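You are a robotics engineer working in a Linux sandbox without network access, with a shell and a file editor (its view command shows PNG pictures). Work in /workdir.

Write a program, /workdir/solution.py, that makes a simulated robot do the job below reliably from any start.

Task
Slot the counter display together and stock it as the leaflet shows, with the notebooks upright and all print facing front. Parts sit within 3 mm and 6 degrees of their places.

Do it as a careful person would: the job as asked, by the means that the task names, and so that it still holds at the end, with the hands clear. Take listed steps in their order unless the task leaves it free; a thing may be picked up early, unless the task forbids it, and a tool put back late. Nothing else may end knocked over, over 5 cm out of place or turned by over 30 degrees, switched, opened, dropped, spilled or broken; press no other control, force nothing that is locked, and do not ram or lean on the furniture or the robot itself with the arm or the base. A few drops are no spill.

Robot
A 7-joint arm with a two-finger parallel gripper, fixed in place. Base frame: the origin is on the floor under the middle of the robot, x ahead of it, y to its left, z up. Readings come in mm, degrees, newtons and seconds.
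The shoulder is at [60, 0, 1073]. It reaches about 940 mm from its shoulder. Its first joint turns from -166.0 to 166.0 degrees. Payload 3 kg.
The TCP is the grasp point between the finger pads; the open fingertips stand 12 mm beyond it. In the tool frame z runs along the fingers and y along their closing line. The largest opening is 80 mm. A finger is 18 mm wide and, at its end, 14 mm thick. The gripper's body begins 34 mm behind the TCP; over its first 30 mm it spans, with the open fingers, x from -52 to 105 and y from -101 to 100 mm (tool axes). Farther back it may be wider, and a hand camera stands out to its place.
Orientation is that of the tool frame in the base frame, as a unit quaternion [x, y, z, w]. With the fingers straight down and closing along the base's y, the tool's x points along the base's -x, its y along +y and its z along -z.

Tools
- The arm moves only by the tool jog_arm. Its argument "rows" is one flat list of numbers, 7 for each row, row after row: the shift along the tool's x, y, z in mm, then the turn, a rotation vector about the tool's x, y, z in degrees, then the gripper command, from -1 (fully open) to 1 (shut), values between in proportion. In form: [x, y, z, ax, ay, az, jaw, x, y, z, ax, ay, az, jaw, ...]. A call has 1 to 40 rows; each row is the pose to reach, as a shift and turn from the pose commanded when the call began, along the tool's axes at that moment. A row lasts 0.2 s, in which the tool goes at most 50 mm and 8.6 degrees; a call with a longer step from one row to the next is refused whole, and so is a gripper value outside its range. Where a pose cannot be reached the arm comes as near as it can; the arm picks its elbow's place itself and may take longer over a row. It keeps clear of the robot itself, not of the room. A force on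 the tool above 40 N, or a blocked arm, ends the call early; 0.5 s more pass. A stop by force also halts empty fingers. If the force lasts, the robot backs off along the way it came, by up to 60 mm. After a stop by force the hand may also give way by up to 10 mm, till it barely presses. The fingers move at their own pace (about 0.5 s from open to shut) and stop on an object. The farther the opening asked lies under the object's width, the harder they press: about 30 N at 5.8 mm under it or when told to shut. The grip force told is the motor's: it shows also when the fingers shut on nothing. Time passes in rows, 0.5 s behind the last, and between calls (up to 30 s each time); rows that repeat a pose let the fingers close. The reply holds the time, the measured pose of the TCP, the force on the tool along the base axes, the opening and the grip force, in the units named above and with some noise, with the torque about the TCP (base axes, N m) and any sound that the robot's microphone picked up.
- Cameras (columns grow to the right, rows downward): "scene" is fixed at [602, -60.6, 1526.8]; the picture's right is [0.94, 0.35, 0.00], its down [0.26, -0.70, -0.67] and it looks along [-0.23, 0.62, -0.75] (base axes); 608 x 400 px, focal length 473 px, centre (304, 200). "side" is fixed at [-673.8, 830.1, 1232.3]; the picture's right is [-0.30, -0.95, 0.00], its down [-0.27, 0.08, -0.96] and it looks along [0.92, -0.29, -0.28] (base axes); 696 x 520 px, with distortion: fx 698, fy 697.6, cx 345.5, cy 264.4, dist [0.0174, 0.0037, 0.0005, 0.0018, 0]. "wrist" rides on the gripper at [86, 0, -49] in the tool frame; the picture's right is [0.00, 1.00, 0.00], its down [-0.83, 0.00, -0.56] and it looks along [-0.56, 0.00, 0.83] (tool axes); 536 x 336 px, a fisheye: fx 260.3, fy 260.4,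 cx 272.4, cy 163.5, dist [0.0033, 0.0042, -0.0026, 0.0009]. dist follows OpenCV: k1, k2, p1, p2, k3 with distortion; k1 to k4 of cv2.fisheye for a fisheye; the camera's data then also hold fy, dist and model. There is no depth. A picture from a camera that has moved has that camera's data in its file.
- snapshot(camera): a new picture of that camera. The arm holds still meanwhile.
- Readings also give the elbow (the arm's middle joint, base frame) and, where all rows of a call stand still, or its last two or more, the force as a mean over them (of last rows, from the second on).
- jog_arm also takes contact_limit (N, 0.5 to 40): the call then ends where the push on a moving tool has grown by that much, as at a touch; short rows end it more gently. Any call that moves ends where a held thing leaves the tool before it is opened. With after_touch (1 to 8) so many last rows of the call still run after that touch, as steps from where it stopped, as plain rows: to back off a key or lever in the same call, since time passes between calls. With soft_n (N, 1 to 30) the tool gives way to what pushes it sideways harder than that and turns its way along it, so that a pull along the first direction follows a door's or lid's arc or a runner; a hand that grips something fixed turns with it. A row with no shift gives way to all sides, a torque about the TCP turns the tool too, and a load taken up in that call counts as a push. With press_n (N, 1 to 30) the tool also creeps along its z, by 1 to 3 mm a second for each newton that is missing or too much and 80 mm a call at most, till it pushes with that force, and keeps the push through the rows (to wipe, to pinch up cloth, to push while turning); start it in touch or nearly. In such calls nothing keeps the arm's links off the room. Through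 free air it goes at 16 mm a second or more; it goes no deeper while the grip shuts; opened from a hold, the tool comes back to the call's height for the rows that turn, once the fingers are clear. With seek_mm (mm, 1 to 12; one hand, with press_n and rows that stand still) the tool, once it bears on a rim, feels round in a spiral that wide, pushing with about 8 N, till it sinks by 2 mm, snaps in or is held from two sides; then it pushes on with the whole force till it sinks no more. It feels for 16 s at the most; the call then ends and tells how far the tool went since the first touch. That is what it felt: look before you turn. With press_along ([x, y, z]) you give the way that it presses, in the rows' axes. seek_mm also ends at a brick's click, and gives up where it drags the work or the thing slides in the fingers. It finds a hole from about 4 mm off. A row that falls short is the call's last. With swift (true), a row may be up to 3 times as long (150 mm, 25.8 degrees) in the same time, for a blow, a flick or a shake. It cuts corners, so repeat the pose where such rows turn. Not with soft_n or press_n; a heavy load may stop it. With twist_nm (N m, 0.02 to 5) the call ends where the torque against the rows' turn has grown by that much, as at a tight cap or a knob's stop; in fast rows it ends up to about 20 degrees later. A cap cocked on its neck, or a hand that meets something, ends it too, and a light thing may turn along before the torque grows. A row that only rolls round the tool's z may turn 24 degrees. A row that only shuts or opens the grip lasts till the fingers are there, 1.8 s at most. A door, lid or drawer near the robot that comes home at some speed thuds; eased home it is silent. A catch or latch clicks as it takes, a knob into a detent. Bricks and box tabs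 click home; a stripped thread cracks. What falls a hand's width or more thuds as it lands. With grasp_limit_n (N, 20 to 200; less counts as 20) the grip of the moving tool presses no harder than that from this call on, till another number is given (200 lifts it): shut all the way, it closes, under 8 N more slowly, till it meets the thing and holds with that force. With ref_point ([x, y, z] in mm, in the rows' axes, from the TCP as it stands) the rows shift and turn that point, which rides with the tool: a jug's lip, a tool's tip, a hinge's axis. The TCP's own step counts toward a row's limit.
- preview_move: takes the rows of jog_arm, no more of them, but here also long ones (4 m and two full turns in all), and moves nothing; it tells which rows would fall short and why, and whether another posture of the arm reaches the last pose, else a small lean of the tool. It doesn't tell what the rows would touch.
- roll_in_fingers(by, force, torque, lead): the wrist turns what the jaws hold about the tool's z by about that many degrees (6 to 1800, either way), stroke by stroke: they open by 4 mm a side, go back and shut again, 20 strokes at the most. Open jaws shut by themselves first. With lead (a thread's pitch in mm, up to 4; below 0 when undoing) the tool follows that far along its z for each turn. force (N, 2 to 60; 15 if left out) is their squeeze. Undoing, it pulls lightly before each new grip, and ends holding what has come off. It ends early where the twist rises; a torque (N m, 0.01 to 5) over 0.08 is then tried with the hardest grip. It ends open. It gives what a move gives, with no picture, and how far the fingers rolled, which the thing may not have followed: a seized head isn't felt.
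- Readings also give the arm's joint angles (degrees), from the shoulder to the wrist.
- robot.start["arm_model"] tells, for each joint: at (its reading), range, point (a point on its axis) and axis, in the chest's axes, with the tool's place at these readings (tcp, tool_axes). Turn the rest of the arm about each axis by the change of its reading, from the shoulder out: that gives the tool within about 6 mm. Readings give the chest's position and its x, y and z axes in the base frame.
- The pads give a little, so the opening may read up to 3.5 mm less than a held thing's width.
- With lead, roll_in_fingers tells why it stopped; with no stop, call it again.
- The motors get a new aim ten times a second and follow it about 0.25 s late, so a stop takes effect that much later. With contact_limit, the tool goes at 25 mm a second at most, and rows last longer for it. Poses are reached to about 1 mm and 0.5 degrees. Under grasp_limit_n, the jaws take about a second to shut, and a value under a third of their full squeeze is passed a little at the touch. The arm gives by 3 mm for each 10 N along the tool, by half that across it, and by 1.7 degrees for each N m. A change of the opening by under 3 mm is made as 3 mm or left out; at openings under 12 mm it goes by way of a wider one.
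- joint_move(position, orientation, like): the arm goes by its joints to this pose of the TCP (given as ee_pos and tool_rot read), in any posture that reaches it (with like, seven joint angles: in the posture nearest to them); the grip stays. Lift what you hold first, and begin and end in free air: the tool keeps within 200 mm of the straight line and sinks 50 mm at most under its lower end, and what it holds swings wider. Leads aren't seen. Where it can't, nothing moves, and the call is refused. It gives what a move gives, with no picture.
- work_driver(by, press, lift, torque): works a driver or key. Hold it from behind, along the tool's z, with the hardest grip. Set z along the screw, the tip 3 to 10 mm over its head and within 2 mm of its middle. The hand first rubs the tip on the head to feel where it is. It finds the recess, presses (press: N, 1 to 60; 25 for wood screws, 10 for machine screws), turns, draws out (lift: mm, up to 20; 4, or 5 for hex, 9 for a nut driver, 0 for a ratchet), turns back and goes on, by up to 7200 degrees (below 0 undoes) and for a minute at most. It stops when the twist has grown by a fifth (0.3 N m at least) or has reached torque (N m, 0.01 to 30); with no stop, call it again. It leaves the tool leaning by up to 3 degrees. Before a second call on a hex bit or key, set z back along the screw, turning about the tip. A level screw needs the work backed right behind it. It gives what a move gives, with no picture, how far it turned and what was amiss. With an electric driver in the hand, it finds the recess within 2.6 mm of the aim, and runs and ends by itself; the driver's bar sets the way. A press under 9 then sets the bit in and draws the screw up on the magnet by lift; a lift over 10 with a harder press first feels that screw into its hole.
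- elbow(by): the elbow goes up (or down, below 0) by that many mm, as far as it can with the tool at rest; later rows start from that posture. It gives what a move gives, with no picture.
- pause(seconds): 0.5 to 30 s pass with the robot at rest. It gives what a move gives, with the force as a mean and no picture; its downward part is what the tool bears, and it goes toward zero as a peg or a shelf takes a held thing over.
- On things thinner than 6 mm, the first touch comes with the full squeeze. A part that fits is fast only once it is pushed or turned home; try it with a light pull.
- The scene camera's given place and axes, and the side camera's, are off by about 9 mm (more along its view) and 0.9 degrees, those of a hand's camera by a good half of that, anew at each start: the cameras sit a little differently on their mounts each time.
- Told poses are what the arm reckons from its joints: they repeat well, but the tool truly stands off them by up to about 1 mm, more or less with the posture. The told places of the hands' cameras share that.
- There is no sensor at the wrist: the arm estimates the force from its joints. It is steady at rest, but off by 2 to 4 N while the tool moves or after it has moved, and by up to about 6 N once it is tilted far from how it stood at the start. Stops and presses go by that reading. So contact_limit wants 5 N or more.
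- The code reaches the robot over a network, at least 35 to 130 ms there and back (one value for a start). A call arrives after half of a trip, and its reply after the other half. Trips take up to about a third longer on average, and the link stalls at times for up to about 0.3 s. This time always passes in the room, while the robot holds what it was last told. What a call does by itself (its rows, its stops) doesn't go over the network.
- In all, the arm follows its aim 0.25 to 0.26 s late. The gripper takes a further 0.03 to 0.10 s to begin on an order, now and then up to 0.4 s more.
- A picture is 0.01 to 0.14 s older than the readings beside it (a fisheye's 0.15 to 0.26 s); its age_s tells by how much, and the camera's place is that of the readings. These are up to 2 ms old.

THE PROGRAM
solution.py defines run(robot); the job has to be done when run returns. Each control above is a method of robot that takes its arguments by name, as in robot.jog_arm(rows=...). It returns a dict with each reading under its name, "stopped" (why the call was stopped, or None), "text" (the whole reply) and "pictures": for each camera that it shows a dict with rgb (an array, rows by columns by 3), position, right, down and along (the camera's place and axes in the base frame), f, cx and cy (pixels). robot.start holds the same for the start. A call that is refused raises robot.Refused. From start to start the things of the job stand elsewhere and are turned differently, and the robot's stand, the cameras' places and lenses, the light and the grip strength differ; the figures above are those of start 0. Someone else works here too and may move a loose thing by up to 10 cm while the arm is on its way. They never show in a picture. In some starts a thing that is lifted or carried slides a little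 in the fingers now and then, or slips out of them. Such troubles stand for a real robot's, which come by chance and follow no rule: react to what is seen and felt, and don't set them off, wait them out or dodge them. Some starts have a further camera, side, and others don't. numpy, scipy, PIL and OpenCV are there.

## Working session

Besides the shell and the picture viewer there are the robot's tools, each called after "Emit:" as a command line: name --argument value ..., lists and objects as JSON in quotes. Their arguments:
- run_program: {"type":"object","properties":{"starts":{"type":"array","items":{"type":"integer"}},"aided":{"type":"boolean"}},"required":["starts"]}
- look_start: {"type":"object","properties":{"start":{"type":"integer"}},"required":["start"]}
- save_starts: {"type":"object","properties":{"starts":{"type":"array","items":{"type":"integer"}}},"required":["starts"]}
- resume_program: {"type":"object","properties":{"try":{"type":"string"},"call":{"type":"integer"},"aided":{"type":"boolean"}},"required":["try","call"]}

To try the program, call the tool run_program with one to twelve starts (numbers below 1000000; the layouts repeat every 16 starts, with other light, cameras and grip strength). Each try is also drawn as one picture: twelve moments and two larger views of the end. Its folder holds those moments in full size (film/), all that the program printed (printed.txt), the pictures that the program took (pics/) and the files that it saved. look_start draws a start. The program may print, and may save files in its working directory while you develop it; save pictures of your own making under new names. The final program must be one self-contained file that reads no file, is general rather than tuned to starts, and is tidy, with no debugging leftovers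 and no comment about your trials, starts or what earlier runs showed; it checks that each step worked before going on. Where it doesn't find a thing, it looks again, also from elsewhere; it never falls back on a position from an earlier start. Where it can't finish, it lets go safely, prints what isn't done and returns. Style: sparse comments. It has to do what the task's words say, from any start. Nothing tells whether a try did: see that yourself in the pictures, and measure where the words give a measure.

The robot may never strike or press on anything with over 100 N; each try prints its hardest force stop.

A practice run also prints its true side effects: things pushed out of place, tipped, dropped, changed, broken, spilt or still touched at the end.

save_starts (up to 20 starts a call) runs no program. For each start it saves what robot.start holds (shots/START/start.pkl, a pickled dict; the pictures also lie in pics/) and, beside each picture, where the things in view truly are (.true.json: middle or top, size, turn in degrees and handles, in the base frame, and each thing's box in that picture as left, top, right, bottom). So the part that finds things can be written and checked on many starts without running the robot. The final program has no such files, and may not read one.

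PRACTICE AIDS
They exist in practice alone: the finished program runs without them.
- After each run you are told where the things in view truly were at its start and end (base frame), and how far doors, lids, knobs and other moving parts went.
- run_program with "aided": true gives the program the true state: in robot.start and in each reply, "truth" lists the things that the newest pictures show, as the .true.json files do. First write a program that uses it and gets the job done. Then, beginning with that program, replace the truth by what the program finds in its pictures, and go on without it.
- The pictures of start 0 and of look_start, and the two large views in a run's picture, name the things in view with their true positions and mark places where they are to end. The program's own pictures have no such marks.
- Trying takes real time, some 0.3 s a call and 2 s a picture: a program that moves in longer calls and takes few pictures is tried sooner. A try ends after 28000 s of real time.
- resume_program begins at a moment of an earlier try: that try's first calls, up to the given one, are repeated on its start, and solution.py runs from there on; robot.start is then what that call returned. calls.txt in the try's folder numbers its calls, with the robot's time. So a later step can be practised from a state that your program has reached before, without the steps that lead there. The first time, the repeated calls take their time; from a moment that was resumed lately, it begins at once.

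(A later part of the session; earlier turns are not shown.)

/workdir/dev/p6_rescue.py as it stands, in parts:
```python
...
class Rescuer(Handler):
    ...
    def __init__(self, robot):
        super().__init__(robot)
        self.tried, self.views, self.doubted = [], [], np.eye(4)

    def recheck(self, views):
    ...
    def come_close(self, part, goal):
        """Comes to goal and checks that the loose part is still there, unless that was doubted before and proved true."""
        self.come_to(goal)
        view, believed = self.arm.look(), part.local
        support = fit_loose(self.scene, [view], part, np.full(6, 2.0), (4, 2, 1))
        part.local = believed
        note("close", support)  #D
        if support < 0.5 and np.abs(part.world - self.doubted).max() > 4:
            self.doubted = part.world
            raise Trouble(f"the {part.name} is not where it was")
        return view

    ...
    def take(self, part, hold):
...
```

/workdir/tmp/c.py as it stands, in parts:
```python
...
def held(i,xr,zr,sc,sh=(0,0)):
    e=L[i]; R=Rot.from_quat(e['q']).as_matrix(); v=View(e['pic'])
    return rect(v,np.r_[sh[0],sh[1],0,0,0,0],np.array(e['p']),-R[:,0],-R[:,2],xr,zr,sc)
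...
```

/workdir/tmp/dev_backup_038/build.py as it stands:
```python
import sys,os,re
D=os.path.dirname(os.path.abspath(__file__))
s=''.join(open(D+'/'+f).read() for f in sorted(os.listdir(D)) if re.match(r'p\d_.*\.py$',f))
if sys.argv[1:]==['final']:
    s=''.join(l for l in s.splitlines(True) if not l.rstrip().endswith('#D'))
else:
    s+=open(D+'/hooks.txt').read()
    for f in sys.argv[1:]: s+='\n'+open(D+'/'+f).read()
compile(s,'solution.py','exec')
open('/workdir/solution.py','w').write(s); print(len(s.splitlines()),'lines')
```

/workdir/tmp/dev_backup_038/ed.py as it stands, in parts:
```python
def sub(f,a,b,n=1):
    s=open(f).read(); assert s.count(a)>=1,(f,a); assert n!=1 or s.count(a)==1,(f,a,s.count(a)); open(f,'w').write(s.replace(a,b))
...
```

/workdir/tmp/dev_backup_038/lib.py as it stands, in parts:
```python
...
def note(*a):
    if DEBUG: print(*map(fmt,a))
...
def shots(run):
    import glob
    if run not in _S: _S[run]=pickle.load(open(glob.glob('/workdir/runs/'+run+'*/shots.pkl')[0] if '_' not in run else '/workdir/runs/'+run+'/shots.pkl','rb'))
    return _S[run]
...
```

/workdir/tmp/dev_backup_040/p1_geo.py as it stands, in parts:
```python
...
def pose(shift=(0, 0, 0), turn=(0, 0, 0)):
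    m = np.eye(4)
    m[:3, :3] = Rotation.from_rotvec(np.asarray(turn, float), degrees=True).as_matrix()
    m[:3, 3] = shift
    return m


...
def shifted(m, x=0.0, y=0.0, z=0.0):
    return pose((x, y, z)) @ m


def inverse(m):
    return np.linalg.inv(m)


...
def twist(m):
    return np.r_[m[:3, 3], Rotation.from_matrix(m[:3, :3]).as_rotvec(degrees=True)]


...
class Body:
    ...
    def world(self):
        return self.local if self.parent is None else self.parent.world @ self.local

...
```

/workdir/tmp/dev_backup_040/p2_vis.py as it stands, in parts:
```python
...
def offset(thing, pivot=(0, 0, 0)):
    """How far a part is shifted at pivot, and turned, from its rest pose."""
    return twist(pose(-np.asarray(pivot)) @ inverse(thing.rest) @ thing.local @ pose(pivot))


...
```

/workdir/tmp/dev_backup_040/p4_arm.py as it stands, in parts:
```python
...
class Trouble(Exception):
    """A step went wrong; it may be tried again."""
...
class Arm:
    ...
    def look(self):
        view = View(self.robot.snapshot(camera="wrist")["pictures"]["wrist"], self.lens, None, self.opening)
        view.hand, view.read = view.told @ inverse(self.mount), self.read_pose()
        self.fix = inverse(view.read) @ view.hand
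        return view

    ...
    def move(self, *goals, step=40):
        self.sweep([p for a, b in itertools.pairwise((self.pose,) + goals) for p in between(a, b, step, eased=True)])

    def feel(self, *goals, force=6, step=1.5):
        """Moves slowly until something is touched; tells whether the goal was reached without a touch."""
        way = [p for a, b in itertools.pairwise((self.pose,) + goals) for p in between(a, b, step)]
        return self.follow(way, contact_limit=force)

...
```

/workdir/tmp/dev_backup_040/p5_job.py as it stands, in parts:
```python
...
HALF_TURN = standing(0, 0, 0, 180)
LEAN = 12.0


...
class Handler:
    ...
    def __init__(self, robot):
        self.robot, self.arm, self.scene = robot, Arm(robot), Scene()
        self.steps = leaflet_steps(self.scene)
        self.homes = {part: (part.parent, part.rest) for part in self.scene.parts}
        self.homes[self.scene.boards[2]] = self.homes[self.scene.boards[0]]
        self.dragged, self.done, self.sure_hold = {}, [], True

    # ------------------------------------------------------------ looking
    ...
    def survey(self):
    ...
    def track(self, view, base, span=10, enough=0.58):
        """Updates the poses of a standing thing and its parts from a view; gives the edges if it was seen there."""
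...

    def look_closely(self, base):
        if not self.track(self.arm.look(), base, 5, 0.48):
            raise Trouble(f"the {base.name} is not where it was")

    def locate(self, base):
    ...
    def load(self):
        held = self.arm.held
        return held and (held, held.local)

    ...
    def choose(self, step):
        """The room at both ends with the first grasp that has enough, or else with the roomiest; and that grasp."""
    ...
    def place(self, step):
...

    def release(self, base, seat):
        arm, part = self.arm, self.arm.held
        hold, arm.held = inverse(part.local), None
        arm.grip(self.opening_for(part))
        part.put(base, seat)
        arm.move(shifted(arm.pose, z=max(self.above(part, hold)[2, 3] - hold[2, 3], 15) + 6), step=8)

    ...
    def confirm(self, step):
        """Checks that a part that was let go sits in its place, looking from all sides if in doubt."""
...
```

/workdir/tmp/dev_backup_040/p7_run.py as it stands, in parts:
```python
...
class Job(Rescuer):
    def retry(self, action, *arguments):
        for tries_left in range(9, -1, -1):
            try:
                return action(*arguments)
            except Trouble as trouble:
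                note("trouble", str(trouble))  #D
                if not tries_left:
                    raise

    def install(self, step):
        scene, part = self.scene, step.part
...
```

```bash
cd /workdir; sed -n 1,150p dev/p1_geo.py; cat dev/p2_vis.py
```

```text
"""Slots the counter display together and stocks it, guided by the wrist camera.

Lengths are mm and angles degrees. A part's own frame has x along its width, y through
its thickness (print faces -y) and z up from its foot.
"""
import contextlib
import functools
import itertools

import cv2
import numpy as np
from scipy.ndimage import gaussian_filter1d
from scipy.spatial import ConvexHull, cKDTree
from scipy.spatial.transform import Rotation

TABLE = 740.0
SHOULDER = np.array([60.0, 0.0, 1073.0])

# Colours as they look beside the table's, which gives the white balance.
COLOURS = {
    "table": (110, 114, 126), "plinth": (190, 172, 160), "slot": (55, 47, 43), "face": (205, 165, 124),
    "edge": (116, 86, 66), "holder": (86, 63, 50), "orange": (245, 155, 70), "post": (185, 143, 113),
    "green": (72, 145, 100), "blue": (70, 92, 168), "red": (172, 46, 84), "black": (60, 56, 61),
    "pages": (190, 174, 178), "paper": (225, 205, 198), "pad": (60, 57, 58), "finger": (190, 182, 184),
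}
MATERIALS = list(COLOURS)
PALETTE = np.array(list(COLOURS.values()), np.float32)


# ---------------------------------------------------------------- poses

def pose(shift=(0, 0, 0), turn=(0, 0, 0)):
    m = np.eye(4)
    m[:3, :3] = Rotation.from_rotvec(np.asarray(turn, float), degrees=True).as_matrix()
    m[:3, 3] = shift
    return m


def standing(x, y, z, yaw=0.0):
    return pose((x, y, z), (0, 0, yaw))


def shifted(m, x=0.0, y=0.0, z=0.0):
    return pose((x, y, z)) @ m


def inverse(m):
    return np.linalg.inv(m)


def carry(m, points):
    return np.asarray(points, float) @ m[:3, :3].T + m[:3, 3]


def twist(m):
    return np.r_[m[:3, 3], Rotation.from_matrix(m[:3, :3]).as_rotvec(degrees=True)]


def heading(m):
    return np.degrees(np.arctan2(m[1, 0], m[0, 0]))


def bearing(p):
    return np.degrees(np.arctan2(p[1] - SHOULDER[1], p[0] - SHOULDER[0]))


def radius(p):
    return np.hypot(p[0] - SHOULDER[0], p[1] - SHOULDER[1])


def polar(azimuth, r, z):
    a = np.radians(azimuth)
    return np.array([SHOULDER[0] + r * np.cos(a), SHOULDER[1] + r * np.sin(a), z])


def wrap(angle):
    return (angle + 180) % 360 - 180


def unit(v):
    return v / (np.linalg.norm(v, axis=-1, keepdims=True) + 1e-9)


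# ---------------------------------------------------------------- shapes

class Solid:
    """A convex piece; its faces across y have one material, the others another."""
    PLANES = 14

    def __init__(self, corners, face, rim=None):
        self.corners = np.array(corners, float)
        equations = ConvexHull(self.corners).equations
        planes = equations[np.unique(equations.round(3) + 0.0, axis=0, return_index=True)[1]]
        on = np.abs(self.corners @ planes[:, :3].T + planes[:, 3]) < 1e-3
        self.edges = [(self.corners[i], self.corners[j])
                      for i, j in itertools.combinations(range(len(on)), 2) if (on[i] & on[j]).sum() > 1]
        self.planes = planes[np.arange(self.PLANES) % len(planes)]
        self.material = np.where(np.abs(self.planes[:, 1]) > 0.99, MATERIALS.index(face), MATERIALS.index(rim or face))


def plate(outline, y=(-2, 2), face="face", rim="edge"):
    return Solid([(x, side, z) for x, z in outline for side in y], face, rim)


def block(x, y, z, face, rim=None):
    return Solid(list(itertools.product(x, y, z)), face, rim)


def peg(x, y, rings, material, sides=12):
    turns = (np.arange(sides) + 0.5) * 2 * np.pi / sides
    return Solid([(x + r * np.cos(a), y + r * np.sin(a), z) for r, z in rings for a in turns], material)


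def mirrored(outline):
    return [[(side * x, z) for x, z in outline] for side in (-1, 1)]


SLOT_X, SLOT_Y, HOLE_X, HOLE_Y, PLINTH_TOP = 90.0, -13.0, 60.0, 32.0, 22.0
PITCH, GAP = 17.0, 2.25
POST_Y = 5.75
GROOVES = -90, -35, 25, 90


def plinth_shape():
    top = (PLINTH_TOP, PLINTH_TOP + 0.02)
    solids = [block((-112, 112), (-55, 55), (0, PLINTH_TOP), "plinth")]
    for s in (-1, 1):
        solids += [block((s * 5, s * 84), (-9.5, 0.5), (PLINTH_TOP, 52), "plinth"),
                   block((s * SLOT_X - 2.3, s * SLOT_X + 2.3), (SLOT_Y - 25.3, SLOT_Y + 25.3), top, "slot"),
                   peg(s * HOLE_X, HOLE_Y, [(4.3, z) for z in top], "slot")]
    return solids


def side_shape():
    a, b = PITCH - GAP, PITCH + GAP
    return [plate(outline) for outline in (
        [(-23.5, 0), (23.5, 0), (25, 1.5), (25, 14), (-25, 14), (-25, 1.5)],
        [(-34, 14), (34, 14), (34, 34), (-34, 34)],
        [(-34, 34), (-b, 34), (-b, 68), (-b - 1, 72.6), (-34, 52)],
        [(-a, 34), (-GAP, 34), (-GAP, 93), (-GAP - 1, 98), (1 - a, 82.4), (-a, 76)],
        [(GAP, 34), (a, 34), (a, 113), (a - 1, 118), (10, 118), (GAP + 1, 107.9), (GAP, 102)],
        [(b, 34), (34, 34), (34, 118), (b + 1, 118), (b, 113)])]


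def cross_shape(height):
    a, b = SLOT_X - GAP, SLOT_X + GAP
    outlines = [[(1 - a, 0), (a - 1, 0), (a, 4), (a, 20), (-a, 20), (-a, 4)],
                [(-104, 20), (104, 20), (104, 36), (-104, 36)]]
    outlines += mirrored([(b + 1, 0), (104, 0), (104, 20), (b, 20), (b, 4)])
    outlines += mirrored([(GAP, 36), (104, 36), (104, height - 5), (99, height), (GAP + 1, height), (GAP, height - 4)])


# ---------------------------------------------------------------- seeing

class Lens:
    """The wrist camera's error on its mount, as a pose in the camera's frame."""

    def __init__(self):
        self.local, self.rest = np.eye(4), None


class View:
    """One picture of the wrist camera, with the pose of the hand that took it."""

    def __init__(self, picture, lens, hand, opening):
        self.image = picture["rgb"].astype(np.float32)
        self.lens, self.hand, self.opening = lens, hand, opening
        self.told = pose(picture["position"])
        u, _, vt = np.linalg.svd(np.array([picture["right"], picture["down"], picture["along"]], float).T)
        self.told[:3, :3] = u @ vt
        self.focal = np.array([picture["f"], picture.get("fy", picture["f"])])
        self.centre = np.array([picture["cx"], picture["cy"]])
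        self.dist = picture["dist"]

    @property
    def camera(self):
        return self.told @ self.lens.local

    def project(self, points):
        q = carry(inverse(self.camera), points)
        r = np.hypot(q[..., 0], q[..., 1]) + 1e-9
        angle = np.arctan2(r, q[..., 2])
        bent = angle * np.polyval(list(self.dist[::-1]) + [1], np.minimum(angle, 1.3) ** 2)
        return q[..., :2] * (bent / r)[..., None] * self.focal + self.centre

    def rays(self, uv):
        q = (uv - self.centre) / self.focal
        angle = bent = np.linalg.norm(q, axis=-1, keepdims=True)
        for _ in range(3):
            angle = bent / np.polyval(list(self.dist[::-1]) + [1], angle ** 2)
        return np.concatenate([unit(q) * np.sin(angle), np.cos(angle)], -1) @ self.camera[:3, :3].T

    def inside(self, uv, margin=4):
        height, width = self.image.shape[:2]
        in_circle = np.linalg.norm((uv - self.centre) / self.focal, axis=-1) < 1.02
        return in_circle & (uv > margin).all(-1) & (uv < (width - 1 - margin, height - 1 - margin)).all(-1)

    def sample(self, uv, image=None):
        uv = uv.astype(np.float32)
        return cv2.remap(self.image if image is None else image, uv[..., 0], uv[..., 1], cv2.INTER_LINEAR,
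                         borderMode=cv2.BORDER_REPLICATE)


class Edges:
    """The edges that some bodies should show in a view, and the picture's profile across each.

    Offsets are in pixels, which are widened for what is closer than NEAR unless the hand holds it.
    """
    STEP, NEAR = 0.25, 140.0

    def __init__(self, scene, view, bodies, reach):
        self.view, self.bodies, self.hand = view, bodies, scene.hand
        scene.set_hand(view.hand, view.opening)
        eye, pixel = view.camera[:3, 3], 1 / view.focal[0]
        near = np.array([1 if b.within(scene.hand) else self.NEAR for b in bodies])
        samples = [b.edge_points(eye, 4 * pixel, n) for b, n in zip(bodies, near)]
        self.owner = np.concatenate([np.full(len(p), k) for k, (p, _) in enumerate(samples)])
        self.local = np.vstack([p for p, _ in samples])
        tangent = np.vstack([t @ b.world[:3, :3].T for b, (_, t) in zip(bodies, samples)])
        points = self.points()
        across = np.cross(unit(points - eye), tangent)
        keep = np.flatnonzero(view.inside(view.project(points)) & (np.linalg.norm(across, axis=1) > 0.1))
        points, across, tangent = points[keep], unit(across[keep]), tangent[keep]

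        distance, rays, known = np.linalg.norm(points - eye, axis=1), unit(points - eye), scene.known()
        scale = np.maximum(near[self.owner[keep]] / distance, 1)[:, None]
        seen = cast(known, eye, rays)[0] > distance - 0.5
        sides = (cast(known, eye, unit(rays + k * pixel * scale * across)) for k in (-0.9, 0.9))
        depths, _, materials, normals = zip(*sides)
        seen &= np.abs(np.array(depths) - distance).min(0) < 6 * pixel * scale[:, 0] * distance
        left, right = (PALETTE[m] * (0.78 + 0.22 * n[:, 2:].clip(-0.5, 1)) for m, n in zip(materials, normals))
        crease = materials[0] == materials[1]
        change = np.where(crease[:, None], 0.2 * left * ((normals[0] * normals[1]).sum(1) < 0.6)[:, None], right - left)
        contrast = np.linalg.norm(change, axis=1) / ((left + right).mean(1) / 2 + 15)
        use = seen & (contrast > 0.2)
        self.owner, self.local = self.owner[keep[use]], self.local[keep[use]]
        points, across, tangent, change, contrast, crease, scale = (
            v[use] for v in (points, across, tangent, change, contrast, crease, scale))
        self.weight = np.minimum(contrast / 0.8, 1)

        self.uv = view.project(points)
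        along = unit(view.project(points + 0.1 * tangent) - self.uv)
        normal = along[:, ::-1] * (-1, 1)
        normal *= np.sign(((view.project(points + 0.1 * across) - self.uv) * normal).sum(1))[:, None]
        self.normal, self.offsets = normal / scale, np.arange(-reach - 3, reach + 3.01, self.STEP)
        self.slope = self.strength = np.zeros((0, len(self.offsets)))
        if len(points):
            track = self.uv[:, None] + self.offsets[:, None] * (normal * scale)[:, None]
            profile = sum(view.sample(track + k * along[:, None]) for k in (-0.8, 0, 0.8)) / 3
            gradient = gaussian_filter1d(profile, 0.6 / self.STEP, axis=1, order=1) / self.STEP
            level = gaussian_filter1d(profile.mean(2), 1.5 / self.STEP, axis=1) + 15
            self.slope = (gradient * unit(change)[:, None]).sum(2)
            self.slope[crease] = np.abs(self.slope[crease])
            agreement = (self.slope / (np.linalg.norm(gradient, axis=2) + 1e-3)).clip(0, 1)
            self.strength = (self.slope * agreement / level / contrast[:, None] / 0.2).clip(0, 1) * view.inside(track, 1)

    def points(self):
        self.hand.local, points = self.view.hand, np.zeros_like(self.local)
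        for k, body in enumerate(self.bodies):
            points[self.owner == k] = carry(body.world, self.local[self.owner == k])
        return points

    def shifts(self):
        return ((self.view.project(self.points()) - self.uv) * self.normal).sum(1)

    def jacobian(self, thing, pivot):
        """Pixels across each edge for each mm and degree that a body, or the lens, moves in its frame."""
        points = self.points()
        if isinstance(thing, Lens):
            frame, follows = self.view.camera, -np.ones(len(points))
        else:
            frame, follows = thing.world @ pose(pivot), np.array([b.within(thing) for b in self.bodies])[self.owner]
        here = self.view.project(points)
        slopes = np.stack([((self.view.project(points + 0.01 * axis) - here) * self.normal).sum(1) * 100
                           for axis in frame[:3, :3].T], 1)
        arms = carry(inverse(frame), points)
        return np.c_[slopes, np.radians(np.cross(arms, slopes))] * follows[:, None]

    def match(self, window):
        """The nearest fitting edge in the picture for each point: its offset and how sure it is."""
        slope, expected = self.slope, self.shifts()
        peak = np.zeros(slope.shape, bool)
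        peak[:, 1:-1] = (slope[:, 1:-1] >= slope[:, :-2]) & (slope[:, 1:-1] > slope[:, 2:])
        away = (self.offsets - expected[:, None]) / window
        best = (peak * self.strength * np.exp(-away ** 2 / 2) * (np.abs(away) < 2)).argmax(1).clip(1, slope.shape[1] - 2)
        row = np.arange(len(best))
        a, b, c = (slope[row, best + k] for k in (-1, 0, 1))
        found = self.offsets[best] + self.STEP * (0.5 * (a - c) / np.minimum(a - 2 * b + c, -1e-6)).clip(-1, 1)
        sure = self.strength[row, best] * peak[row, best] * (np.abs(away[row, best]) < 2)
        return found, np.where(sure > 0.2, sure, 0)

    def support(self, body=None):
        """The share of the expected edges that the picture shows where they should be."""
        found, sure = self.match(1.0)
        weight = self.weight * (1 if body is None else self.owner == self.bodies.index(body))
        good = (sure > 0.25) & (np.abs(found - self.shifts()) < 0.9)
        return (weight * good).sum() / (weight.sum() + 2)


def nudge(thing, step, pivot=(0, 0, 0)):
    thing.local = thing.local @ pose(pivot) @ pose(step[:3], step[3:]) @ pose(-np.asarray(pivot))


def search(scene, view, body, spans, pivot=(0, 0, 0), reach=24):
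    """Moves a body to where its edges fit best, within spans of shift and turn."""
    edges = Edges(scene, view, scene.group(body), reach)
    if len(edges.uv) < 8:
        return
    pick = np.linspace(0, len(edges.uv) - 1, min(len(edges.uv), 500)).astype(int)
    jacobian = edges.jacobian(body, pivot)[pick]
    pixels = np.sqrt((jacobian ** 2).mean(0)) * spans
    axes = [np.linspace(-s, s, 2 * int(np.clip(np.ceil(n / 0.9), 1, 14)) + 1) if s else [0] for s, n in zip(spans, pixels)]
    steps = np.array(list(itertools.product(*axes)), np.float32)
    strength = gaussian_filter1d(edges.strength[pick], 0.5 / edges.STEP, axis=1) * edges.weight[pick, None]
    strength[:, [0, -1]] = 0
    index = np.rint((steps @ jacobian.T.astype(np.float32) - edges.offsets[0]) / edges.STEP).astype(np.int32)
    score = strength[np.arange(len(pick)), index.clip(0, len(edges.offsets) - 1)].sum(1)
    score *= 1 - 0.04 * np.linalg.norm(steps / np.maximum(spans, 1e-6), axis=1)
    nudge(body, steps[score.argmax()], pivot)


def offset(thing, pivot=(0, 0, 0)):
    """How far a part is shifted at pivot, and turned, from its rest pose."""
    return twist(pose(-np.asarray(pivot)) @ inverse(thing.rest) @ thing.local @ pose(pivot))


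def refine(scene, views, freedom, windows=(2.0, 1.0, 0.7), pivot=(0, 0, 0), also=()):
    """Fits poses to the edges in the views. freedom gives each thing's likely error in shift and turn."""
    things = list(freedom)
    bodies = [b for b in scene.known() if any(b.within(t) for t in things)] + list(also)
    sigma = np.maximum(np.concatenate([freedom[t] for t in things]), 1e-3)
    total = np.concatenate([np.zeros(6) if t.rest is None else offset(t, pivot) for t in things])
    for window in windows:
        sets = [Edges(scene, view, bodies, 2 * window + 1) for view in views]
        jacobian = np.vstack([np.hstack([e.jacobian(t, pivot) for t in things]) for e in sets])
        matches = [e.match(window) for e in sets]
        gap = np.concatenate([found for found, _ in matches])
        weight = np.concatenate([sure * e.weight for (_, sure), e in zip(matches, sets)])
        step = np.zeros(len(sigma))
        for _ in range(6):
            w = weight / (1 + ((gap - jacobian @ step) / (0.5 * window)) ** 2) / 0.6 ** 2
            normal = jacobian.T @ (jacobian * w[:, None]) + np.diag(sigma ** -2)
            step = np.linalg.solve(normal, jacobian.T @ (w * gap) - total / sigma ** 2)
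        total += step
        for thing, part in zip(things, step.reshape(-1, 6)):
            nudge(thing, part, pivot)
    return sets
```

View /workdir/start0/pics/000_scene.png

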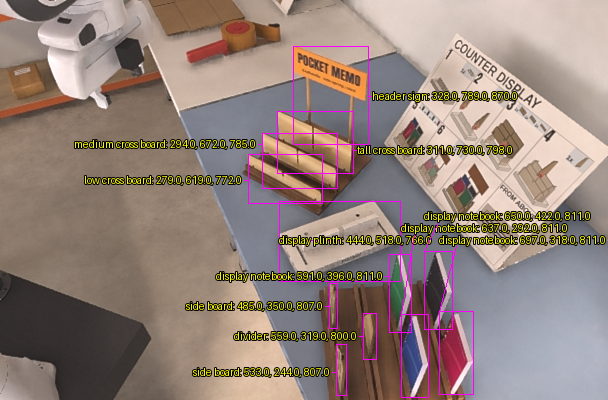

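```bash
cd /workdir; for s in 100 101 102 105 107 108; do echo == $s; sed -n '/===== header/,$p' runs/034_start$s/notes.txt | grep "insert\|seated\|hover\|slide\|taken" | cut -c1-170; done; python - <<'E'
import glob,pickle,numpy as np
for r in sorted(glob.glob('/workdir/runs/034_*')):
    S=pickle.load(open(r+'/shots.pkl','rb'))
    for i in range(len(S)-1,len(S)-6,-1):
        tr=S[i]['truth']; tr=tr['things'] if isinstance(tr,dict) else tr
        b=[t for t in tr if t['name']=='display plinth']
        if b and len([t for t in tr if 'notebook' in t['name']])==4:
            b=b[0]; a=np.radians(b['yaw']); o=''
            for h in tr:
                q=np.array(h['centre'])-b['centre']
                if 'notebook' in h['name']: o+=' (%.1f %.1f t%d)'%(q[0]*np.cos(a)+q[1]*np.sin(a),-q[0]*np.sin(a)+q[1]*np.cos(a),h['tilt'])
            print(r[-3:],o,[h['tilt'] for h in tr if 'board' in h['name'] and 'holder' not in h['name'] or h['name']=='divider']); break
E
```

```text
== 100
taken [-0.87 -0.40 0.55 -0.04 0.10 -0.03] 32.40 [59.60 50.40 30.30 63.60 -24.70 71.20 -41.50]
hover [-0.10 9.40 55.92 -0.03 0.07 0.13]
insert [-0.00 0.00] [0.25 -1.06 14.52] [-0.03 0.07 0.13] [-0.80 -0.10 2.60]
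insert [2.50 0.00] [3.16 -0.53 14.53] [0.08 0.02 0.13] [1.30 -1.30 2.80]
insert [-2.50 0.00] [-2.07 0.81 0.73] [0.12 0.13 0.13] [-0.20 -1.30 2.80]
seated [-2.14 0.84 -1.77 2.58 1.06 0.33] 0.87
== 101
taken [-1.11 0.97 0.65 0.17 0.22 -0.02] 41.30 [76.30 43.30 6.80 70.40 -5.00 65.50 -87.90]
hover [0.18 9.74 56.78 -0.00 0.12 -0.18]
insert [-0.00 0.00] [-0.17 -0.67 13.78] [-0.00 0.12 -0.18] [-1.00 0.10 0.60]
insert [2.50 0.00] [2.35 0.51 13.78] [-0.00 0.12 -0.18] [-1.00 -0.60 -0.50]
insert [-2.50 0.00] [-2.00 -0.49 13.78] [-0.00 0.12 -0.18] [1.50 -2.40 0.60]
insert [5.00 0.00] [4.80 0.06 13.68] [-0.00 0.12 -0.18] [-0.10 -1.50 0.20]
insert [-5.00 0.00] [-4.77 -0.44 13.98] [-0.00 0.12 -0.18] [1.10 -1.30 -0.30]
insert [7.50 0.00] [7.26 -0.24 13.78] [-0.00 0.12 -0.18] [0.30 -0.70 0.10]
insert [-7.50 0.00] [-7.02 0.55 13.88] [-0.00 0.12 -0.18] [0.40 0.10 -0.20]
insert [0.00 1.80] [0.89 2.28 13.78] [-0.00 0.12 -0.18] [0.70 -1.70 0.30]
insert [0.00 -1.80] [0.26 -2.13 13.98] [-0.00 0.12 -0.18] [0.80 -3.90 -0.40]
insert [10.00 0.00] [10.01 0.35 13.78] [-0.00 0.12 -0.18] [1.80 -3.00 -0.90]
insert [-10.00 0.00] [-9.86 -0.24 13.68] [-0.00 0.12 -0.18] [2.00 -0.70 0.80]
insert [12.50 0.00] [12.38 -0.16 13.68] [-0.00 0.12 -0.18] [0.70 0.00 2.00]
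insert [-12.50 0.00] [-12.00 0.46 13.68] [-0.00 0.12 -0.18] [1.00 -1.90 -0.20]
insert [15.00 0.00] [14.86 -0.97 13.68] [-0.00 0.12 -0.18] [-0.40 -1.00 -1.10]
insert [-15.00 0.00] [-14.87 -0.62 13.58] [-0.00 0.12 -0.18] [0.40 -1.50 -0.70]
insert [17.50 0.00] [17.36 -0.07 13.78] [-0.00 0.12 -0.18] [-0.30 -1.50 -0.70]
insert [-17.50 0.00] [-17.38 -0.09 13.68] [-0.00 0.12 -0.18] [-0.70 -2.30 0.00]
insert [20.00 0.00] [19.97 -0.25 13.88] [-0.00 0.12 -0.18] [1.10 -2.90 -0.30]
insert [-20.00 0.00] [-19.69 0.20 13.88] [-0.00 0.12 -0.18] [1.50 -0.90 1.10]
insert [22.50 0.00] [22.44 -0.41 13.88] [-0.00 0.12 -0.18] [0.80 -1.00 -0.30]
insert [-22.50 0.00] [-22.95 0.37 13.88] [-0.00 0.12 -0.18] [0.80 -1.50 -0.60]
insert [2.50 1.80] [2.26 1.73 13.68] [-0.00 0.12 -0.18] [1.00 -0.90 -1.10]
insert [-2.50 -1.80] [-1.99 -1.14 13.98] [-0.00 0.12 -0.18] [1.50 -1.70 -1.00]
insert [2.50 -1.80] [2.11 -2.02 13.78] [-0.00 0.12 -0.18] [1.60 -2.30 -0.50]
insert [-2.50 1.80] [-2.72 1.63 13.38] [-0.00 0.12 -0.18] [0.40 0.00 -0.10]
insert [0.00 3.60] [0.69 3.94 13.68] [-0.00 0.12 -0.18] [0.40 -0.80 0.10]
insert [0.00 -3.60] [0.29 -4.05 13.78] [-0.00 0.12 -0.18] [1.20 -1.80 0.90]
hover [-0.90 11.26 73.86 0.20 -0.11 0.49]
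insert [-0.00 -0.00] [0.88 0.27 31.66] [0.18 0.12 0.37] [1.40 -0.80 -0.10]
insert [0.00 1.80] [0.59 2.14 31.66] [0.18 0.12 0.37] [-0.10 -1.20 0.60]
insert [0.00 -1.80] [0.18 -1.67 31.66] [0.18 0.12 0.37] [1.70 -0.40 0.90]
insert [2.50 0.00] [2.35 0.60 31.66] [0.18 0.12 0.37] [1.90 -1.70 0.90]
insert [-2.50 0.00] [-2.59 -0.35 -0.44] [0.17 0.24 0.37] [2.60 -2.20 2.00]
taken [-0.40 1.73 0.37 0.47 0.07 -0.20] 40.90 [69.70 45.50 17.40 67.90 -13.30 68.10 -84.30]
hover [-1.72 10.33 55.47 0.09 0.32 -0.13]
insert [-0.00 -0.00] [-0.02 -0.27 1.15] [-0.11 0.16 -0.02] [0.20 -2.20 1.00]
seated [-1.87 0.59 -1.02 -0.05 0.50 0.11] 0.90
== 102
taken [-0.16 0.83 0.95 0.19 0.04 -0.17] 24.70 [68.00 46.60 7.70 64.60 -6.30 67.80 -75.90]
hover [0.07 9.53 56.48 0.10 0.07 0.27]
insert [0.00 -0.00] [-0.53 0.47 1.03] [0.01 0.14 0.19] [0.40 -1.00 0.10]
seated [-1.12 0.80 -0.08 0.33 0.15 0.38] 0.84
== 105
taken [-0.61 -0.81 -0.30 -0.12 0.16 0.02] 43.80 [69.30 36.50 14.20 82.80 -10.10 61.20 -39.60]
hover [-0.83 11.24 55.48 0.15 0.02 0.33]
insert [-0.00 0.00] [-0.12 -0.56 14.58] [0.15 0.02 0.33] [-2.40 1.50 1.00]
insert [2.50 0.00] [2.43 0.67 14.88] [0.15 0.02 0.33] [-1.30 0.40 0.50]
insert [-2.50 0.00] [-2.51 -0.23 14.78] [0.15 0.02 0.33] [-2.60 -0.40 1.20]
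insert [5.00 0.00] [4.83 -0.96 14.88] [0.15 0.02 0.33] [-0.60 -1.10 -0.40]
insert [-5.00 0.00] [-5.10 -0.02 14.78] [0.15 0.02 0.33] [-2.20 -0.80 -2.20]
insert [7.50 0.00] [7.36 0.05 14.68] [0.15 0.02 0.33] [-0.80 0.00 -0.30]
insert [-7.50 0.00] [-7.51 0.09 14.58] [0.15 0.02 0.33] [-0.80 0.30 0.70]
insert [0.00 1.80] [-0.68 1.93 14.28] [0.15 0.02 0.33] [-1.80 -0.40 -1.60]
insert [0.00 -1.80] [0.28 -1.99 14.68] [0.15 0.02 0.33] [-1.80 1.50 -2.40]
insert [10.00 0.00] [10.08 -0.14 14.88] [0.15 0.02 0.33] [-1.10 1.20 -0.80]
insert [-10.00 0.00] [-10.21 0.49 14.78] [0.15 0.02 0.33] [-2.00 1.20 0.70]
insert [12.50 0.00] [12.69 -0.13 14.88] [0.15 0.02 0.33] [-4.60 0.50 -0.20]
insert [-12.50 0.00] [-13.12 0.20 14.78] [0.15 0.02 0.33] [-2.00 0.10 -0.20]
insert [15.00 0.00] [15.12 -0.95 14.78] [0.15 0.02 0.33] [-1.90 -0.30 -2.00]
insert [-15.00 0.00] [-15.78 0.11 14.68] [0.15 0.02 0.33] [-3.20 -0.40 -0.70]
insert [17.50 0.00] [17.75 -0.36 14.78] [0.15 0.02 0.33] [-2.60 -0.80 -1.90]
insert [-17.50 0.00] [-17.95 0.41 15.68] [0.15 0.02 0.33] [-3.20 1.20 1.10]
insert [20.00 0.00] [20.36 -0.71 14.78] [0.15 0.02 0.33] [-1.00 -0.20 0.40]
insert [-20.00 0.00] [-19.66 -0.05 14.78] [0.15 0.02 0.33] [-0.80 0.40 -0.10]
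insert [22.50 0.00] [22.18 -0.08 14.78] [0.15 0.02 0.33] [-3.00 0.00 1.40]
insert [-22.50 0.00] [-22.34 0.24 14.89] [0.26 -0.01 0.33] [-2.10 0.90 0.00]
insert [2.50 1.80] [2.18 1.78 14.68] [0.15 0.02 0.33] [-3.20 0.40 -1.40]
insert [-2.50 -1.80] [-2.50 -1.89 14.78] [0.15 0.02 0.33] [-2.00 0.10 -1.80]
insert [2.50 -1.80] [2.56 -2.13 14.78] [0.15 0.02 0.33] [-2.30 1.90 -0.50]
insert [-2.50 1.80] [-3.03 1.76 14.68] [0.15 0.02 0.33] [-1.00 1.50 -0.50]
insert [0.00 3.60] [-0.28 3.68 14.78] [0.15 0.02 0.33] [-1.70 0.40 0.40]
insert [0.00 -3.60] [0.29 -3.99 14.69] [0.26 -0.01 0.33] [-2.10 -0.40 -0.30]
hover [0.06 11.09 74.33 0.23 0.18 -0.32]
insert [0.00 0.00] [0.29 0.14 31.94] [0.28 0.08 -0.32] [-1.40 -0.80 1.20]
insert [0.00 1.80] [-0.06 1.39 0.23] [0.23 0.18 -0.32] [-2.20 -0.20 1.00]
taken [0.03 0.22 -0.43 0.06 0.06 -0.11] 44.30 [69.70 37.10 13.60 81.60 -9.40 62.30 -40.00]
hover [-1.78 9.35 56.25 -0.03 -0.04 -0.12]
insert [-0.00 -0.00] [-0.77 0.24 1.05] [-0.03 -0.04 -0.01] [-2.90 1.10 -0.40]
seated [-1.91 0.48 -0.95 0.89 0.41 0.14] 0.83
== 107
taken [-0.90 0.19 0.40 0.05 0.24 -0.11] 27.10 [64.90 49.40 18.60 61.50 -15.10 70.10 -64.10]
hover [-0.60 8.66 56.01 0.01 0.17 -0.48]
insert [-0.00 0.00] [-0.26 -0.24 0.51] [-0.04 0.07 -0.38] [-1.50 -0.90 1.40]
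seated [-1.81 0.94 -2.45 2.56 0.13 0.07] 0.90
== 108
taken [-0.72 -0.73 -0.51 -0.00 0.20 -0.18] 41.90 [55.50 40.60 18.30 76.90 -13.50 63.80 -47.80]
hover [-1.27 8.45 56.13 -0.30 0.07 -0.28]
insert [0.00 0.00] [-0.60 0.03 0.53] [-0.20 0.11 -0.18] [0.30 1.30 -0.60]
seated [-1.63 0.93 -1.04 2.61 0.14 0.10] 0.84
100  (-45.6 -21.3 t0) (45.6 -21.8 t0) (-45.9 -4.3 t0) (45.3 -4.9 t0) [0, 0, 0, 0, 0, 0]
101  (-45.0 -22.3 t0) (45.3 -22.5 t0) (-44.6 -5.3 t0) (45.0 -4.7 t0) [0, 0, 1, 0, 0, 0]
102  (-44.7 -21.6 t0) (45.0 -21.7 t0) (-44.8 -4.5 t0) (45.9 -4.4 t0) [0, 0, 0, 0, 0, 0]
103  (-45.3 -21.5 t0) (44.9 -21.5 t0) (-44.9 -5.7 t0) (45.9 -4.9 t0) [0, 0, 0, 0, 0, 0]
104  (-44.9 -20.9 t0) (45.4 -21.1 t0) (-44.6 -5.3 t0) (45.8 -4.1 t0) [0, 0, 0, 0, 0, 0]
105  (-44.8 -22.7 t0) (45.1 -22.3 t0) (-44.5 -5.2 t0) (45.4 -4.8 t0) [0, 0, 0, 0, 0, 0]
106  (-45.9 -20.1 t0) (45.3 -21.0 t0) (-45.5 -4.0 t0) (44.8 -3.9 t0) [0, 0, 0, 0, 0, 0]
107  (-44.5 -22.3 t0) (45.5 -22.1 t0) (-43.4 -3.9 t0) (46.4 -5.1 t0) [0, 0, 0, 0, 0, 0]
108  (-45.0 -21.7 t0) (45.6 -22.2 t0) (-45.6 -4.7 t0) (46.5 -5.3 t0) [0, 0, 0, 0, 0, 0]
109  (-46.0 -20.9 t0) (43.2 -20.4 t0) (-45.0 -4.6 t0) (44.2 -4.0 t0) [0, 0, 0, 0, 0, 0]
110  (-45.0 -21.5 t0) (45.4 -21.0 t0) (-45.1 -3.6 t0) (44.3 -4.9 t0) [0, 0, 0, 0, 0, 0]
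111  (-44.5 -22.3 t0) (44.8 -21.7 t0) (-44.3 -5.2 t0) (45.0 -4.7 t0) [1, 1, 0, 0, 0, 0]
```

```bash
cd /workdir; for f in runs/03[0-9]_*/notes.txt runs/040_*/notes.txt; do awk -v F=$f '/^drag (book|board|plinth)/{d=$2" "$3; on=1; s=""} on&&/^track/{match($0,/\] [0-9.]+ [0-9]+/); s=s" |"substr($0,RSTART+2,RLENGTH-2)} on&&/^(drag None|drag [A-Za-z]* \[|trouble)/&&!/^drag (book|board|plinth)/{print substr(F,6,13),P,d,s; on=0} /^=====/{P=$2}' $f; done 2>/dev/null | grep -v plinth | tail -40; cat dev/p3_find.py | sed -n 1,137p
```

```text
038_start132/ black book holder  |0.73 511 |0.84 915
038_start133/ header board holder  |0.76 721 |0.56 856 |0.56 857
038_start134/ header board holder  |0.78 720 |0.73 820
038_start134/ header board holder  |0.75 460 |0.78 814
038_start135/ tall board holder  |0.87 870 |0.84 773
039_start128/ tall board holder  |0.86 857 |0.86 710
039_start128/ header board holder  |0.81 736 |0.82 824
039_start128/ header board holder  |0.79 476 |0.91 714
039_start132/ tall board holder  |0.82 825 |0.82 730
039_start132/ green book holder  |0.88 544 |0.74 656
039_start132/ green book holder  |0.88 542 |0.73 600
039_start136/ tall board holder  |0.76 851 |0.61 725 |0.61 726
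039_start137/ tall board holder  |0.82 809 |0.68 693 |0.67 694
039_start137/ tall board holder  |0.84 729 |0.60 758 |0.61 757
039_start138/ tall board holder  |0.85 840 |0.79 761
039_start138/ header board holder  |0.72 494 |0.85 879
039_start139/ red book holder  |0.90 877 |0.91 874
039_start139/ header board holder  |0.83 756 |0.92 779
039_start139/ header book holder  |0.79 567 |0.91 813
039_start140/ tall board holder  |0.82 819 |0.78 707
039_start140/ header board holder  |0.86 474 |0.85 814
039_start141/ tall board holder  |0.78 823 |0.80 712
039_start141/ header board holder  |0.76 727 |0.72 830 |0.72 847
039_start141/ header board holder  |0.72 457 |0.72 457 |0.61 708 |0.58 745
039_start142/ tall board holder  |0.83 802 |0.74 712
039_start142/ header board holder  |0.77 461 |0.81 826
040_start135/ tall board holder  |0.87 889 |0.87 769
040_start137/ tall board holder  |0.79 822 |0.68 693 |0.68 693
040_start144/ tall board holder  |0.81 803 |0.58 754 |0.58 754
040_start144/ header board holder  |0.77 756 |0.65 891 |0.65 891
040_start144/ header board holder  |0.82 483 |0.49 871 |0.49 871
040_start147/ tall board holder  |0.81 830 |0.59 710 |0.59 712
040_start147/ red book holder  |0.83 602 |0.59 782 |0.65 778
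040_start150/ header board holder  |0.80 734 |0.73 828
040_start150/ header board holder  |0.76 483 |0.59 854 |0.55 841
040_start151/ tall board holder  |0.83 820 |0.84 713
040_start151/ header board holder  |0.82 471 |0.88 821
040_start152/ tall board holder  |0.83 803 |0.69 733 |0.70 733
040_start152/ header board holder  |0.82 724 |0.53 863 |0.53 863
040_start152/ header board holder  |0.82 462 |0.60 849 |0.60 849


TONE = np.array([[1, 1, 1], [3, 0, -3], [-1.5, 3, -1.5]], np.float32) / 3
KINDS = {"edge": "holder", "face": "holder", "post": "holder", "pages": "plinth", "slot": "plinth"}
CELL = 6.0
MOUNT = (4, 4, 7, 0.6, 0.6, 0.6)


def tones(view):
    """Log brightness and two log colour ratios of each pixel, taken against the table's, and how washed out it is."""
    image = cv2.GaussianBlur(view.image, (0, 0), 0.8)
    logs = np.log(image + 8) @ TONE.T
    ring = np.array([[polar(a, r, TABLE) for r in range(380, 900, 15)] for a in range(0, 360, 2)])
    uv = view.project(ring)
    ground = view.sample(uv, logs)[view.inside(uv)]
    table = np.median(ground[ground[:, 1] <= np.quantile(ground[:, 1], 0.25)], 0)
    for _ in range(3):
        table = np.median(ground[(np.abs(ground - table) <= (0.6, 0.07, 0.07)).all(1)], 0)
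    return logs - table, ((image.mean(2) - 230) / 15).clip(0, 1)


def likenesses(view):
    """For each kind of surface, how much each pixel looks like it, from 0 to 1."""
    tone, washed = tones(view)
    likes = {}
    for kind in ("table", "plinth", "holder", "orange", "green", "blue", "red", "black"):
        centre = TONE @ np.log((np.array(COLOURS[kind]) + 8) / (np.array(COLOURS["table"]) + 8))
        darker, lighter = {"table": (-0.6, 0.3), "holder": (-0.2, 0.7), "plinth": (-0.2, 0.1)}.get(kind, (-0.5, 0))
        away, hue = tone - centre, centre * (0, 1, 1)
        away -= away[..., :1].clip(darker, lighter) * (1, 0.1 * (kind == "table"), 0)
        away -= (away @ hue / (hue @ hue + 1e-6)).clip(-0.1, 0.3)[..., None] * hue
        spread = np.array([0.35, 0.07, 0.05]) + np.array([0, 0.1, 0.1]) * np.linalg.norm(hue)
        likes[kind] = np.exp(-0.5 * ((away / spread) ** 2).sum(-1)) * (1 - washed) + washed * (kind == "plinth")
    total = sum(likes.values()) + 0.1
    likes = {kind: (1.1 * like / total).astype(np.float32) for kind, like in likes.items()}
    busy = cv2.blur(np.abs(tone[..., 0] - cv2.blur(tone[..., 0], (7, 7))), (21, 21))
    likes["paper"] = (1.3 * cv2.blur(likes["plinth"], (5, 5)) * (busy / 0.06).clip(0, 1)).astype(np.float32)
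    return likes


def unhidden(scene, view, base):
    """A mask of the pixels where base could show."""
    scene.set_hand(view.hand, view.opening)
    covered = np.zeros(view.image.shape[:2], np.uint8)
    for body in (b for b in scene.known() if b.within(scene.hand) or (base is scene.leaflet and b is not base)):
        for solid in body.solids:
            outline = cv2.convexHull(view.project(carry(body.world, solid.corners)).astype(np.int32))
            cv2.fillConvexPoly(covered, outline, 1)
    return 1 - cv2.dilate(covered, np.ones((9, 9), np.uint8)).astype(np.float32)


def template(scene, base, eye):
    """Points on a standing thing and on the table round it, with what each should look like from eye."""
    bodies = scene.group(base)
    lo, hi = base.corners.min(0) - 10, base.corners.max(0) + 10
    ring = [(x, y, 0) for x in np.linspace(lo[0], hi[0], 25) for y in (lo[1], hi[1])]
    ring += [(x, y, 0) for y in np.linspace(lo[1], hi[1], 25) for x in (lo[0], hi[0])]
    if base is scene.leaflet:
        ring = [p for p in ring if p[1] < 100]
    points = np.vstack([carry(b.world, b.skin) for b in bodies] + [carry(base.world, ring)])
    if base is scene.leaflet:
        points = points[points[:, 2] < TABLE + 130]
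    distance = np.linalg.norm(points - eye, axis=1)
    depth, _, material, _ = cast(bodies, eye, unit(points - eye))
    kinds = np.array([KINDS.get(m, m) for m in MATERIALS])[material]
    seen = np.abs(depth - distance) < 1
    seen[:-len(ring)] &= kinds[:-len(ring)] != "table"
    local, entries = carry(inverse(base.world), points), []
    for kind in np.unique(kinds[seen]):
        mine = local[seen & (kinds == kind)]
        count = min(len(mine), 60 if kind == "table" else int(4 * np.sqrt(len(mine))))
        entries += [(kind, p) for p in mine[np.random.default_rng(0).permutation(len(mine))[:count]]]
    return entries


def candidates(scene, views, base, entries, centre, span, count):
    """The best few places and headings on the table for a template."""
    half, margin = int(span / CELL), int(270 / CELL)
    ticks = np.arange(-half - margin, half + margin + 1) * CELL
    grid = np.stack(np.meshgrid(centre[0] + ticks, centre[1] + ticks, indexing="ij"), -1)
    likes, masks = [likenesses(v) for v in views], [unhidden(scene, v, base) for v in views]

    @functools.cache
    def projected(level):
        points = np.dstack([grid, np.full(grid.shape[:2], TABLE + level)])
        return [(uv, v.inside(uv) * v.sample(uv, mask)) for v, mask in zip(views, masks) for uv in [v.project(points)]]

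    @functools.cache
    def chart(kind, level):
        levels = (0, 24) if kind == "table" else (level,)  # a thing hides the table behind its foot
        total = sum(np.max([v.sample(projected(z)[k][0], likes[k][kind]) for z in levels], 0) * projected(level)[k][1]
                    for k, v in enumerate(views))
        return ((total + 0.03) / (sum(seen for _, seen in projected(level)) + 0.1)).astype(np.float32)

    places = np.array([p for _, p in entries])
    _, groups, counts = np.unique([kind for kind, _ in entries], return_inverse=True, return_counts=True)
    yaws, size = np.arange(0, 360, 5), 2 * half + 1
    score = np.zeros((len(yaws), size, size), np.float32)
    for layer, yaw in zip(score, yaws):
        cells = np.rint(carry(standing(0, 0, 0, yaw), places)[:, :2] / CELL).astype(int) + margin
        sums = np.zeros((len(counts), size, size), np.float32)
        for (kind, p), group, (i, j) in zip(entries, groups, cells):
            sums[group] += chart(kind, round(p[2] / 12) * 12)[i:i + size, j:j + size]
        layer += np.exp(np.average(np.log(sums / counts[:, None, None] + 0.1), 0, counts)) - 0.1
        if base is scene.leaflet:  # it is set up to be read from the robot's side
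            layer *= np.abs(wrap(bearing(grid[margin:-margin, margin:-margin].transpose(2, 0, 1)) - yaw - 90)) < 45
    found = []
    for _ in range(count):
        k, i, j = np.unravel_index(score.argmax(), score.shape)
        found.append((score[k, i, j], standing(*grid[i + margin, j + margin], TABLE, yaws[k])))
        score[(k + np.arange(-2, 3)) % len(yaws), max(i - 3, 0):i + 4, max(j - 3, 0):j + 4] = 0
    return found


def find(scene, views, base, calibrated=True):
    """Searches the views for a thing that stands on the table; tells whether it was found."""
    before, lens = base.local, views[0].lens
    if before is None:
        base.local = standing(0, 0, TABLE)
        eye = np.array([0, 0 if base is scene.plinth else -300 if base is scene.leaflet else -150, TABLE + 420])
        centre, span = np.mean([v.hand[:2, 3] for v in views], 0), 620
    else:
        eye, centre, span = views[-1].camera[:3, 3], before[:2, 3], 170
    mount, results = lens.local, []
    for colour_score, guess in candidates(scene, views, base, template(scene, base, eye), centre, span, 8):
        base.local = guess
        view = min(views, key=lambda v: np.linalg.norm(v.project(guess[:3, 3] + (0, 0, 30)) - v.centre))
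        search(scene, view, base, (14, 14, 0, 0, 0, 6))
        freedom = {base: (10, 10, 0, 0, 0, 5)} | ({} if calibrated else {lens: MOUNT})
        edges, = refine(scene, [view], freedom, (3, 2, 1))
        results.append((edges.support(), colour_score, base.local))
        lens.local = mount
    support, colour_score, best = max(results, key=lambda r: r[0] + r[1])
    note("find", base.name, [r[:2] for r in results])  #D
    found = support > 0.5 and colour_score > 0.4
    base.local = best if found else before
    return found
```

```bash
cd /workdir/dev; python - <<'E'
from ed import *
sub('p5_job.py','''        self.dragged, self.done, self.sure_hold = {}, [], True
''','''        self.dragged, self.done, self.sure_hold, self.doubted = {}, [], True, np.eye(4)
''')
sub('p5_job.py','''    def look_closely(self, base):
        if not self.track(self.arm.look(), base, 5, 0.48):
            raise Trouble(f"the {base.name} is not where it was")
''','''    def doubt(self, thing):
        """Breaks off for a new look from above, unless such a look has just found the thing in the same place."""
        if np.abs(thing.world - self.doubted).max() > 4:
            self.doubted = thing.world
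            raise Trouble(f"the {thing.name} may have been moved")

    def look_closely(self, base):
        if not self.track(self.arm.look(), base, 5, 0.48):
            self.doubt(base)
''')
sub('p6_rescue.py','''        self.tried, self.views, self.doubted = [], [], np.eye(4)
''','''        self.tried, self.views = [], []
''')
sub('p6_rescue.py','''        """Comes to goal and checks that the loose part is still there, unless that was doubted before and proved true."""
''','''        """Comes to goal and checks that the loose part is still there."""
''')
sub('p6_rescue.py','''        if support < 0.5 and np.abs(part.world - self.doubted).max() > 4:
            self.doubted = part.world
            raise Trouble(f"the {part.name} is not where it was")
''','''        if support < 0.5:
            self.doubt(part)
''')
sub('p5_job.py','''    def release(self, base, seat):
        arm, part = self.arm, self.arm.held
''','''    def brace(self):
        """Swings the header's feet against the front of their holes; else the sign's weight tips it forward."""
        arm = self.arm
        swung = arm.pose @ pose(turn=-SWING * arm.held.local[:3, 0])
        arm.move(shifted(arm.pose, z=3), shifted(swung, z=3), step=2)
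        note("braced", twist(inverse(swung) @ arm.pose), arm.reading["wrist_force"])  #D
        arm.feel(shifted(swung, z=-3))

    def release(self, base, seat):
        arm, part = self.arm, self.arm.held
        if part is self.scene.header:
            self.brace()
''')
sub('p5_job.py','LEAN = 12.0\n','LEAN, SWING = 12.0, 1.2\n')
sub('p7_run.py','''                note("trouble", str(trouble))  #D
                if not tries_left:
                    raise
''','''                note("trouble", str(trouble))  #D
                if not tries_left:
                    raise
                print("Trying again:", trouble)
''')
E
cat > x10.txt <<'E'
# header only, several times, with different swings
def x_run(self):
    global SWING
    self.survey()
    step = self.steps[-1]
    self.done = [s.part for s in self.steps[:-1]]
    for k, SWING in enumerate((1.2, 0.7, 1.2, 1.8, 0.7)):
        STATE['part'] = 'header'
        if k == 0:
            self.retry(self.transfer, step)
        else:
            self.take(step.part, self.choose(step)[1])
            self.arm.move(shifted(self.arm.pose, z=50), step=8)
            self.place(step)
        before = self.scene.plinth.world[:2, 3]
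        self.confirm(step)
        T = self.robot.last['truth']; T = T['things'] if isinstance(T, dict) else T
        h = [t for t in T if t['name'] == 'header sign']; b = [t for t in T if t['name'] == 'display plinth']
        y = None
        if h and b:
            a = np.radians(b[0]['yaw']); q = np.array(h[0]['centre']) - b[0]['centre']
            y = -q[0] * np.sin(a) + q[1] * np.cos(a), h[0]['tilt']
        print('swing', SWING, 'seen lean', fmt(offset(step.part)[3]), 'true y, tilt', fmt(y), 'plinth moved', fmt(np.linalg.norm(self.scene.plinth.world[:2, 3] - before)))


Job.run = x_run
E
python build.py x10.txt
```

```text
2434 lines
```

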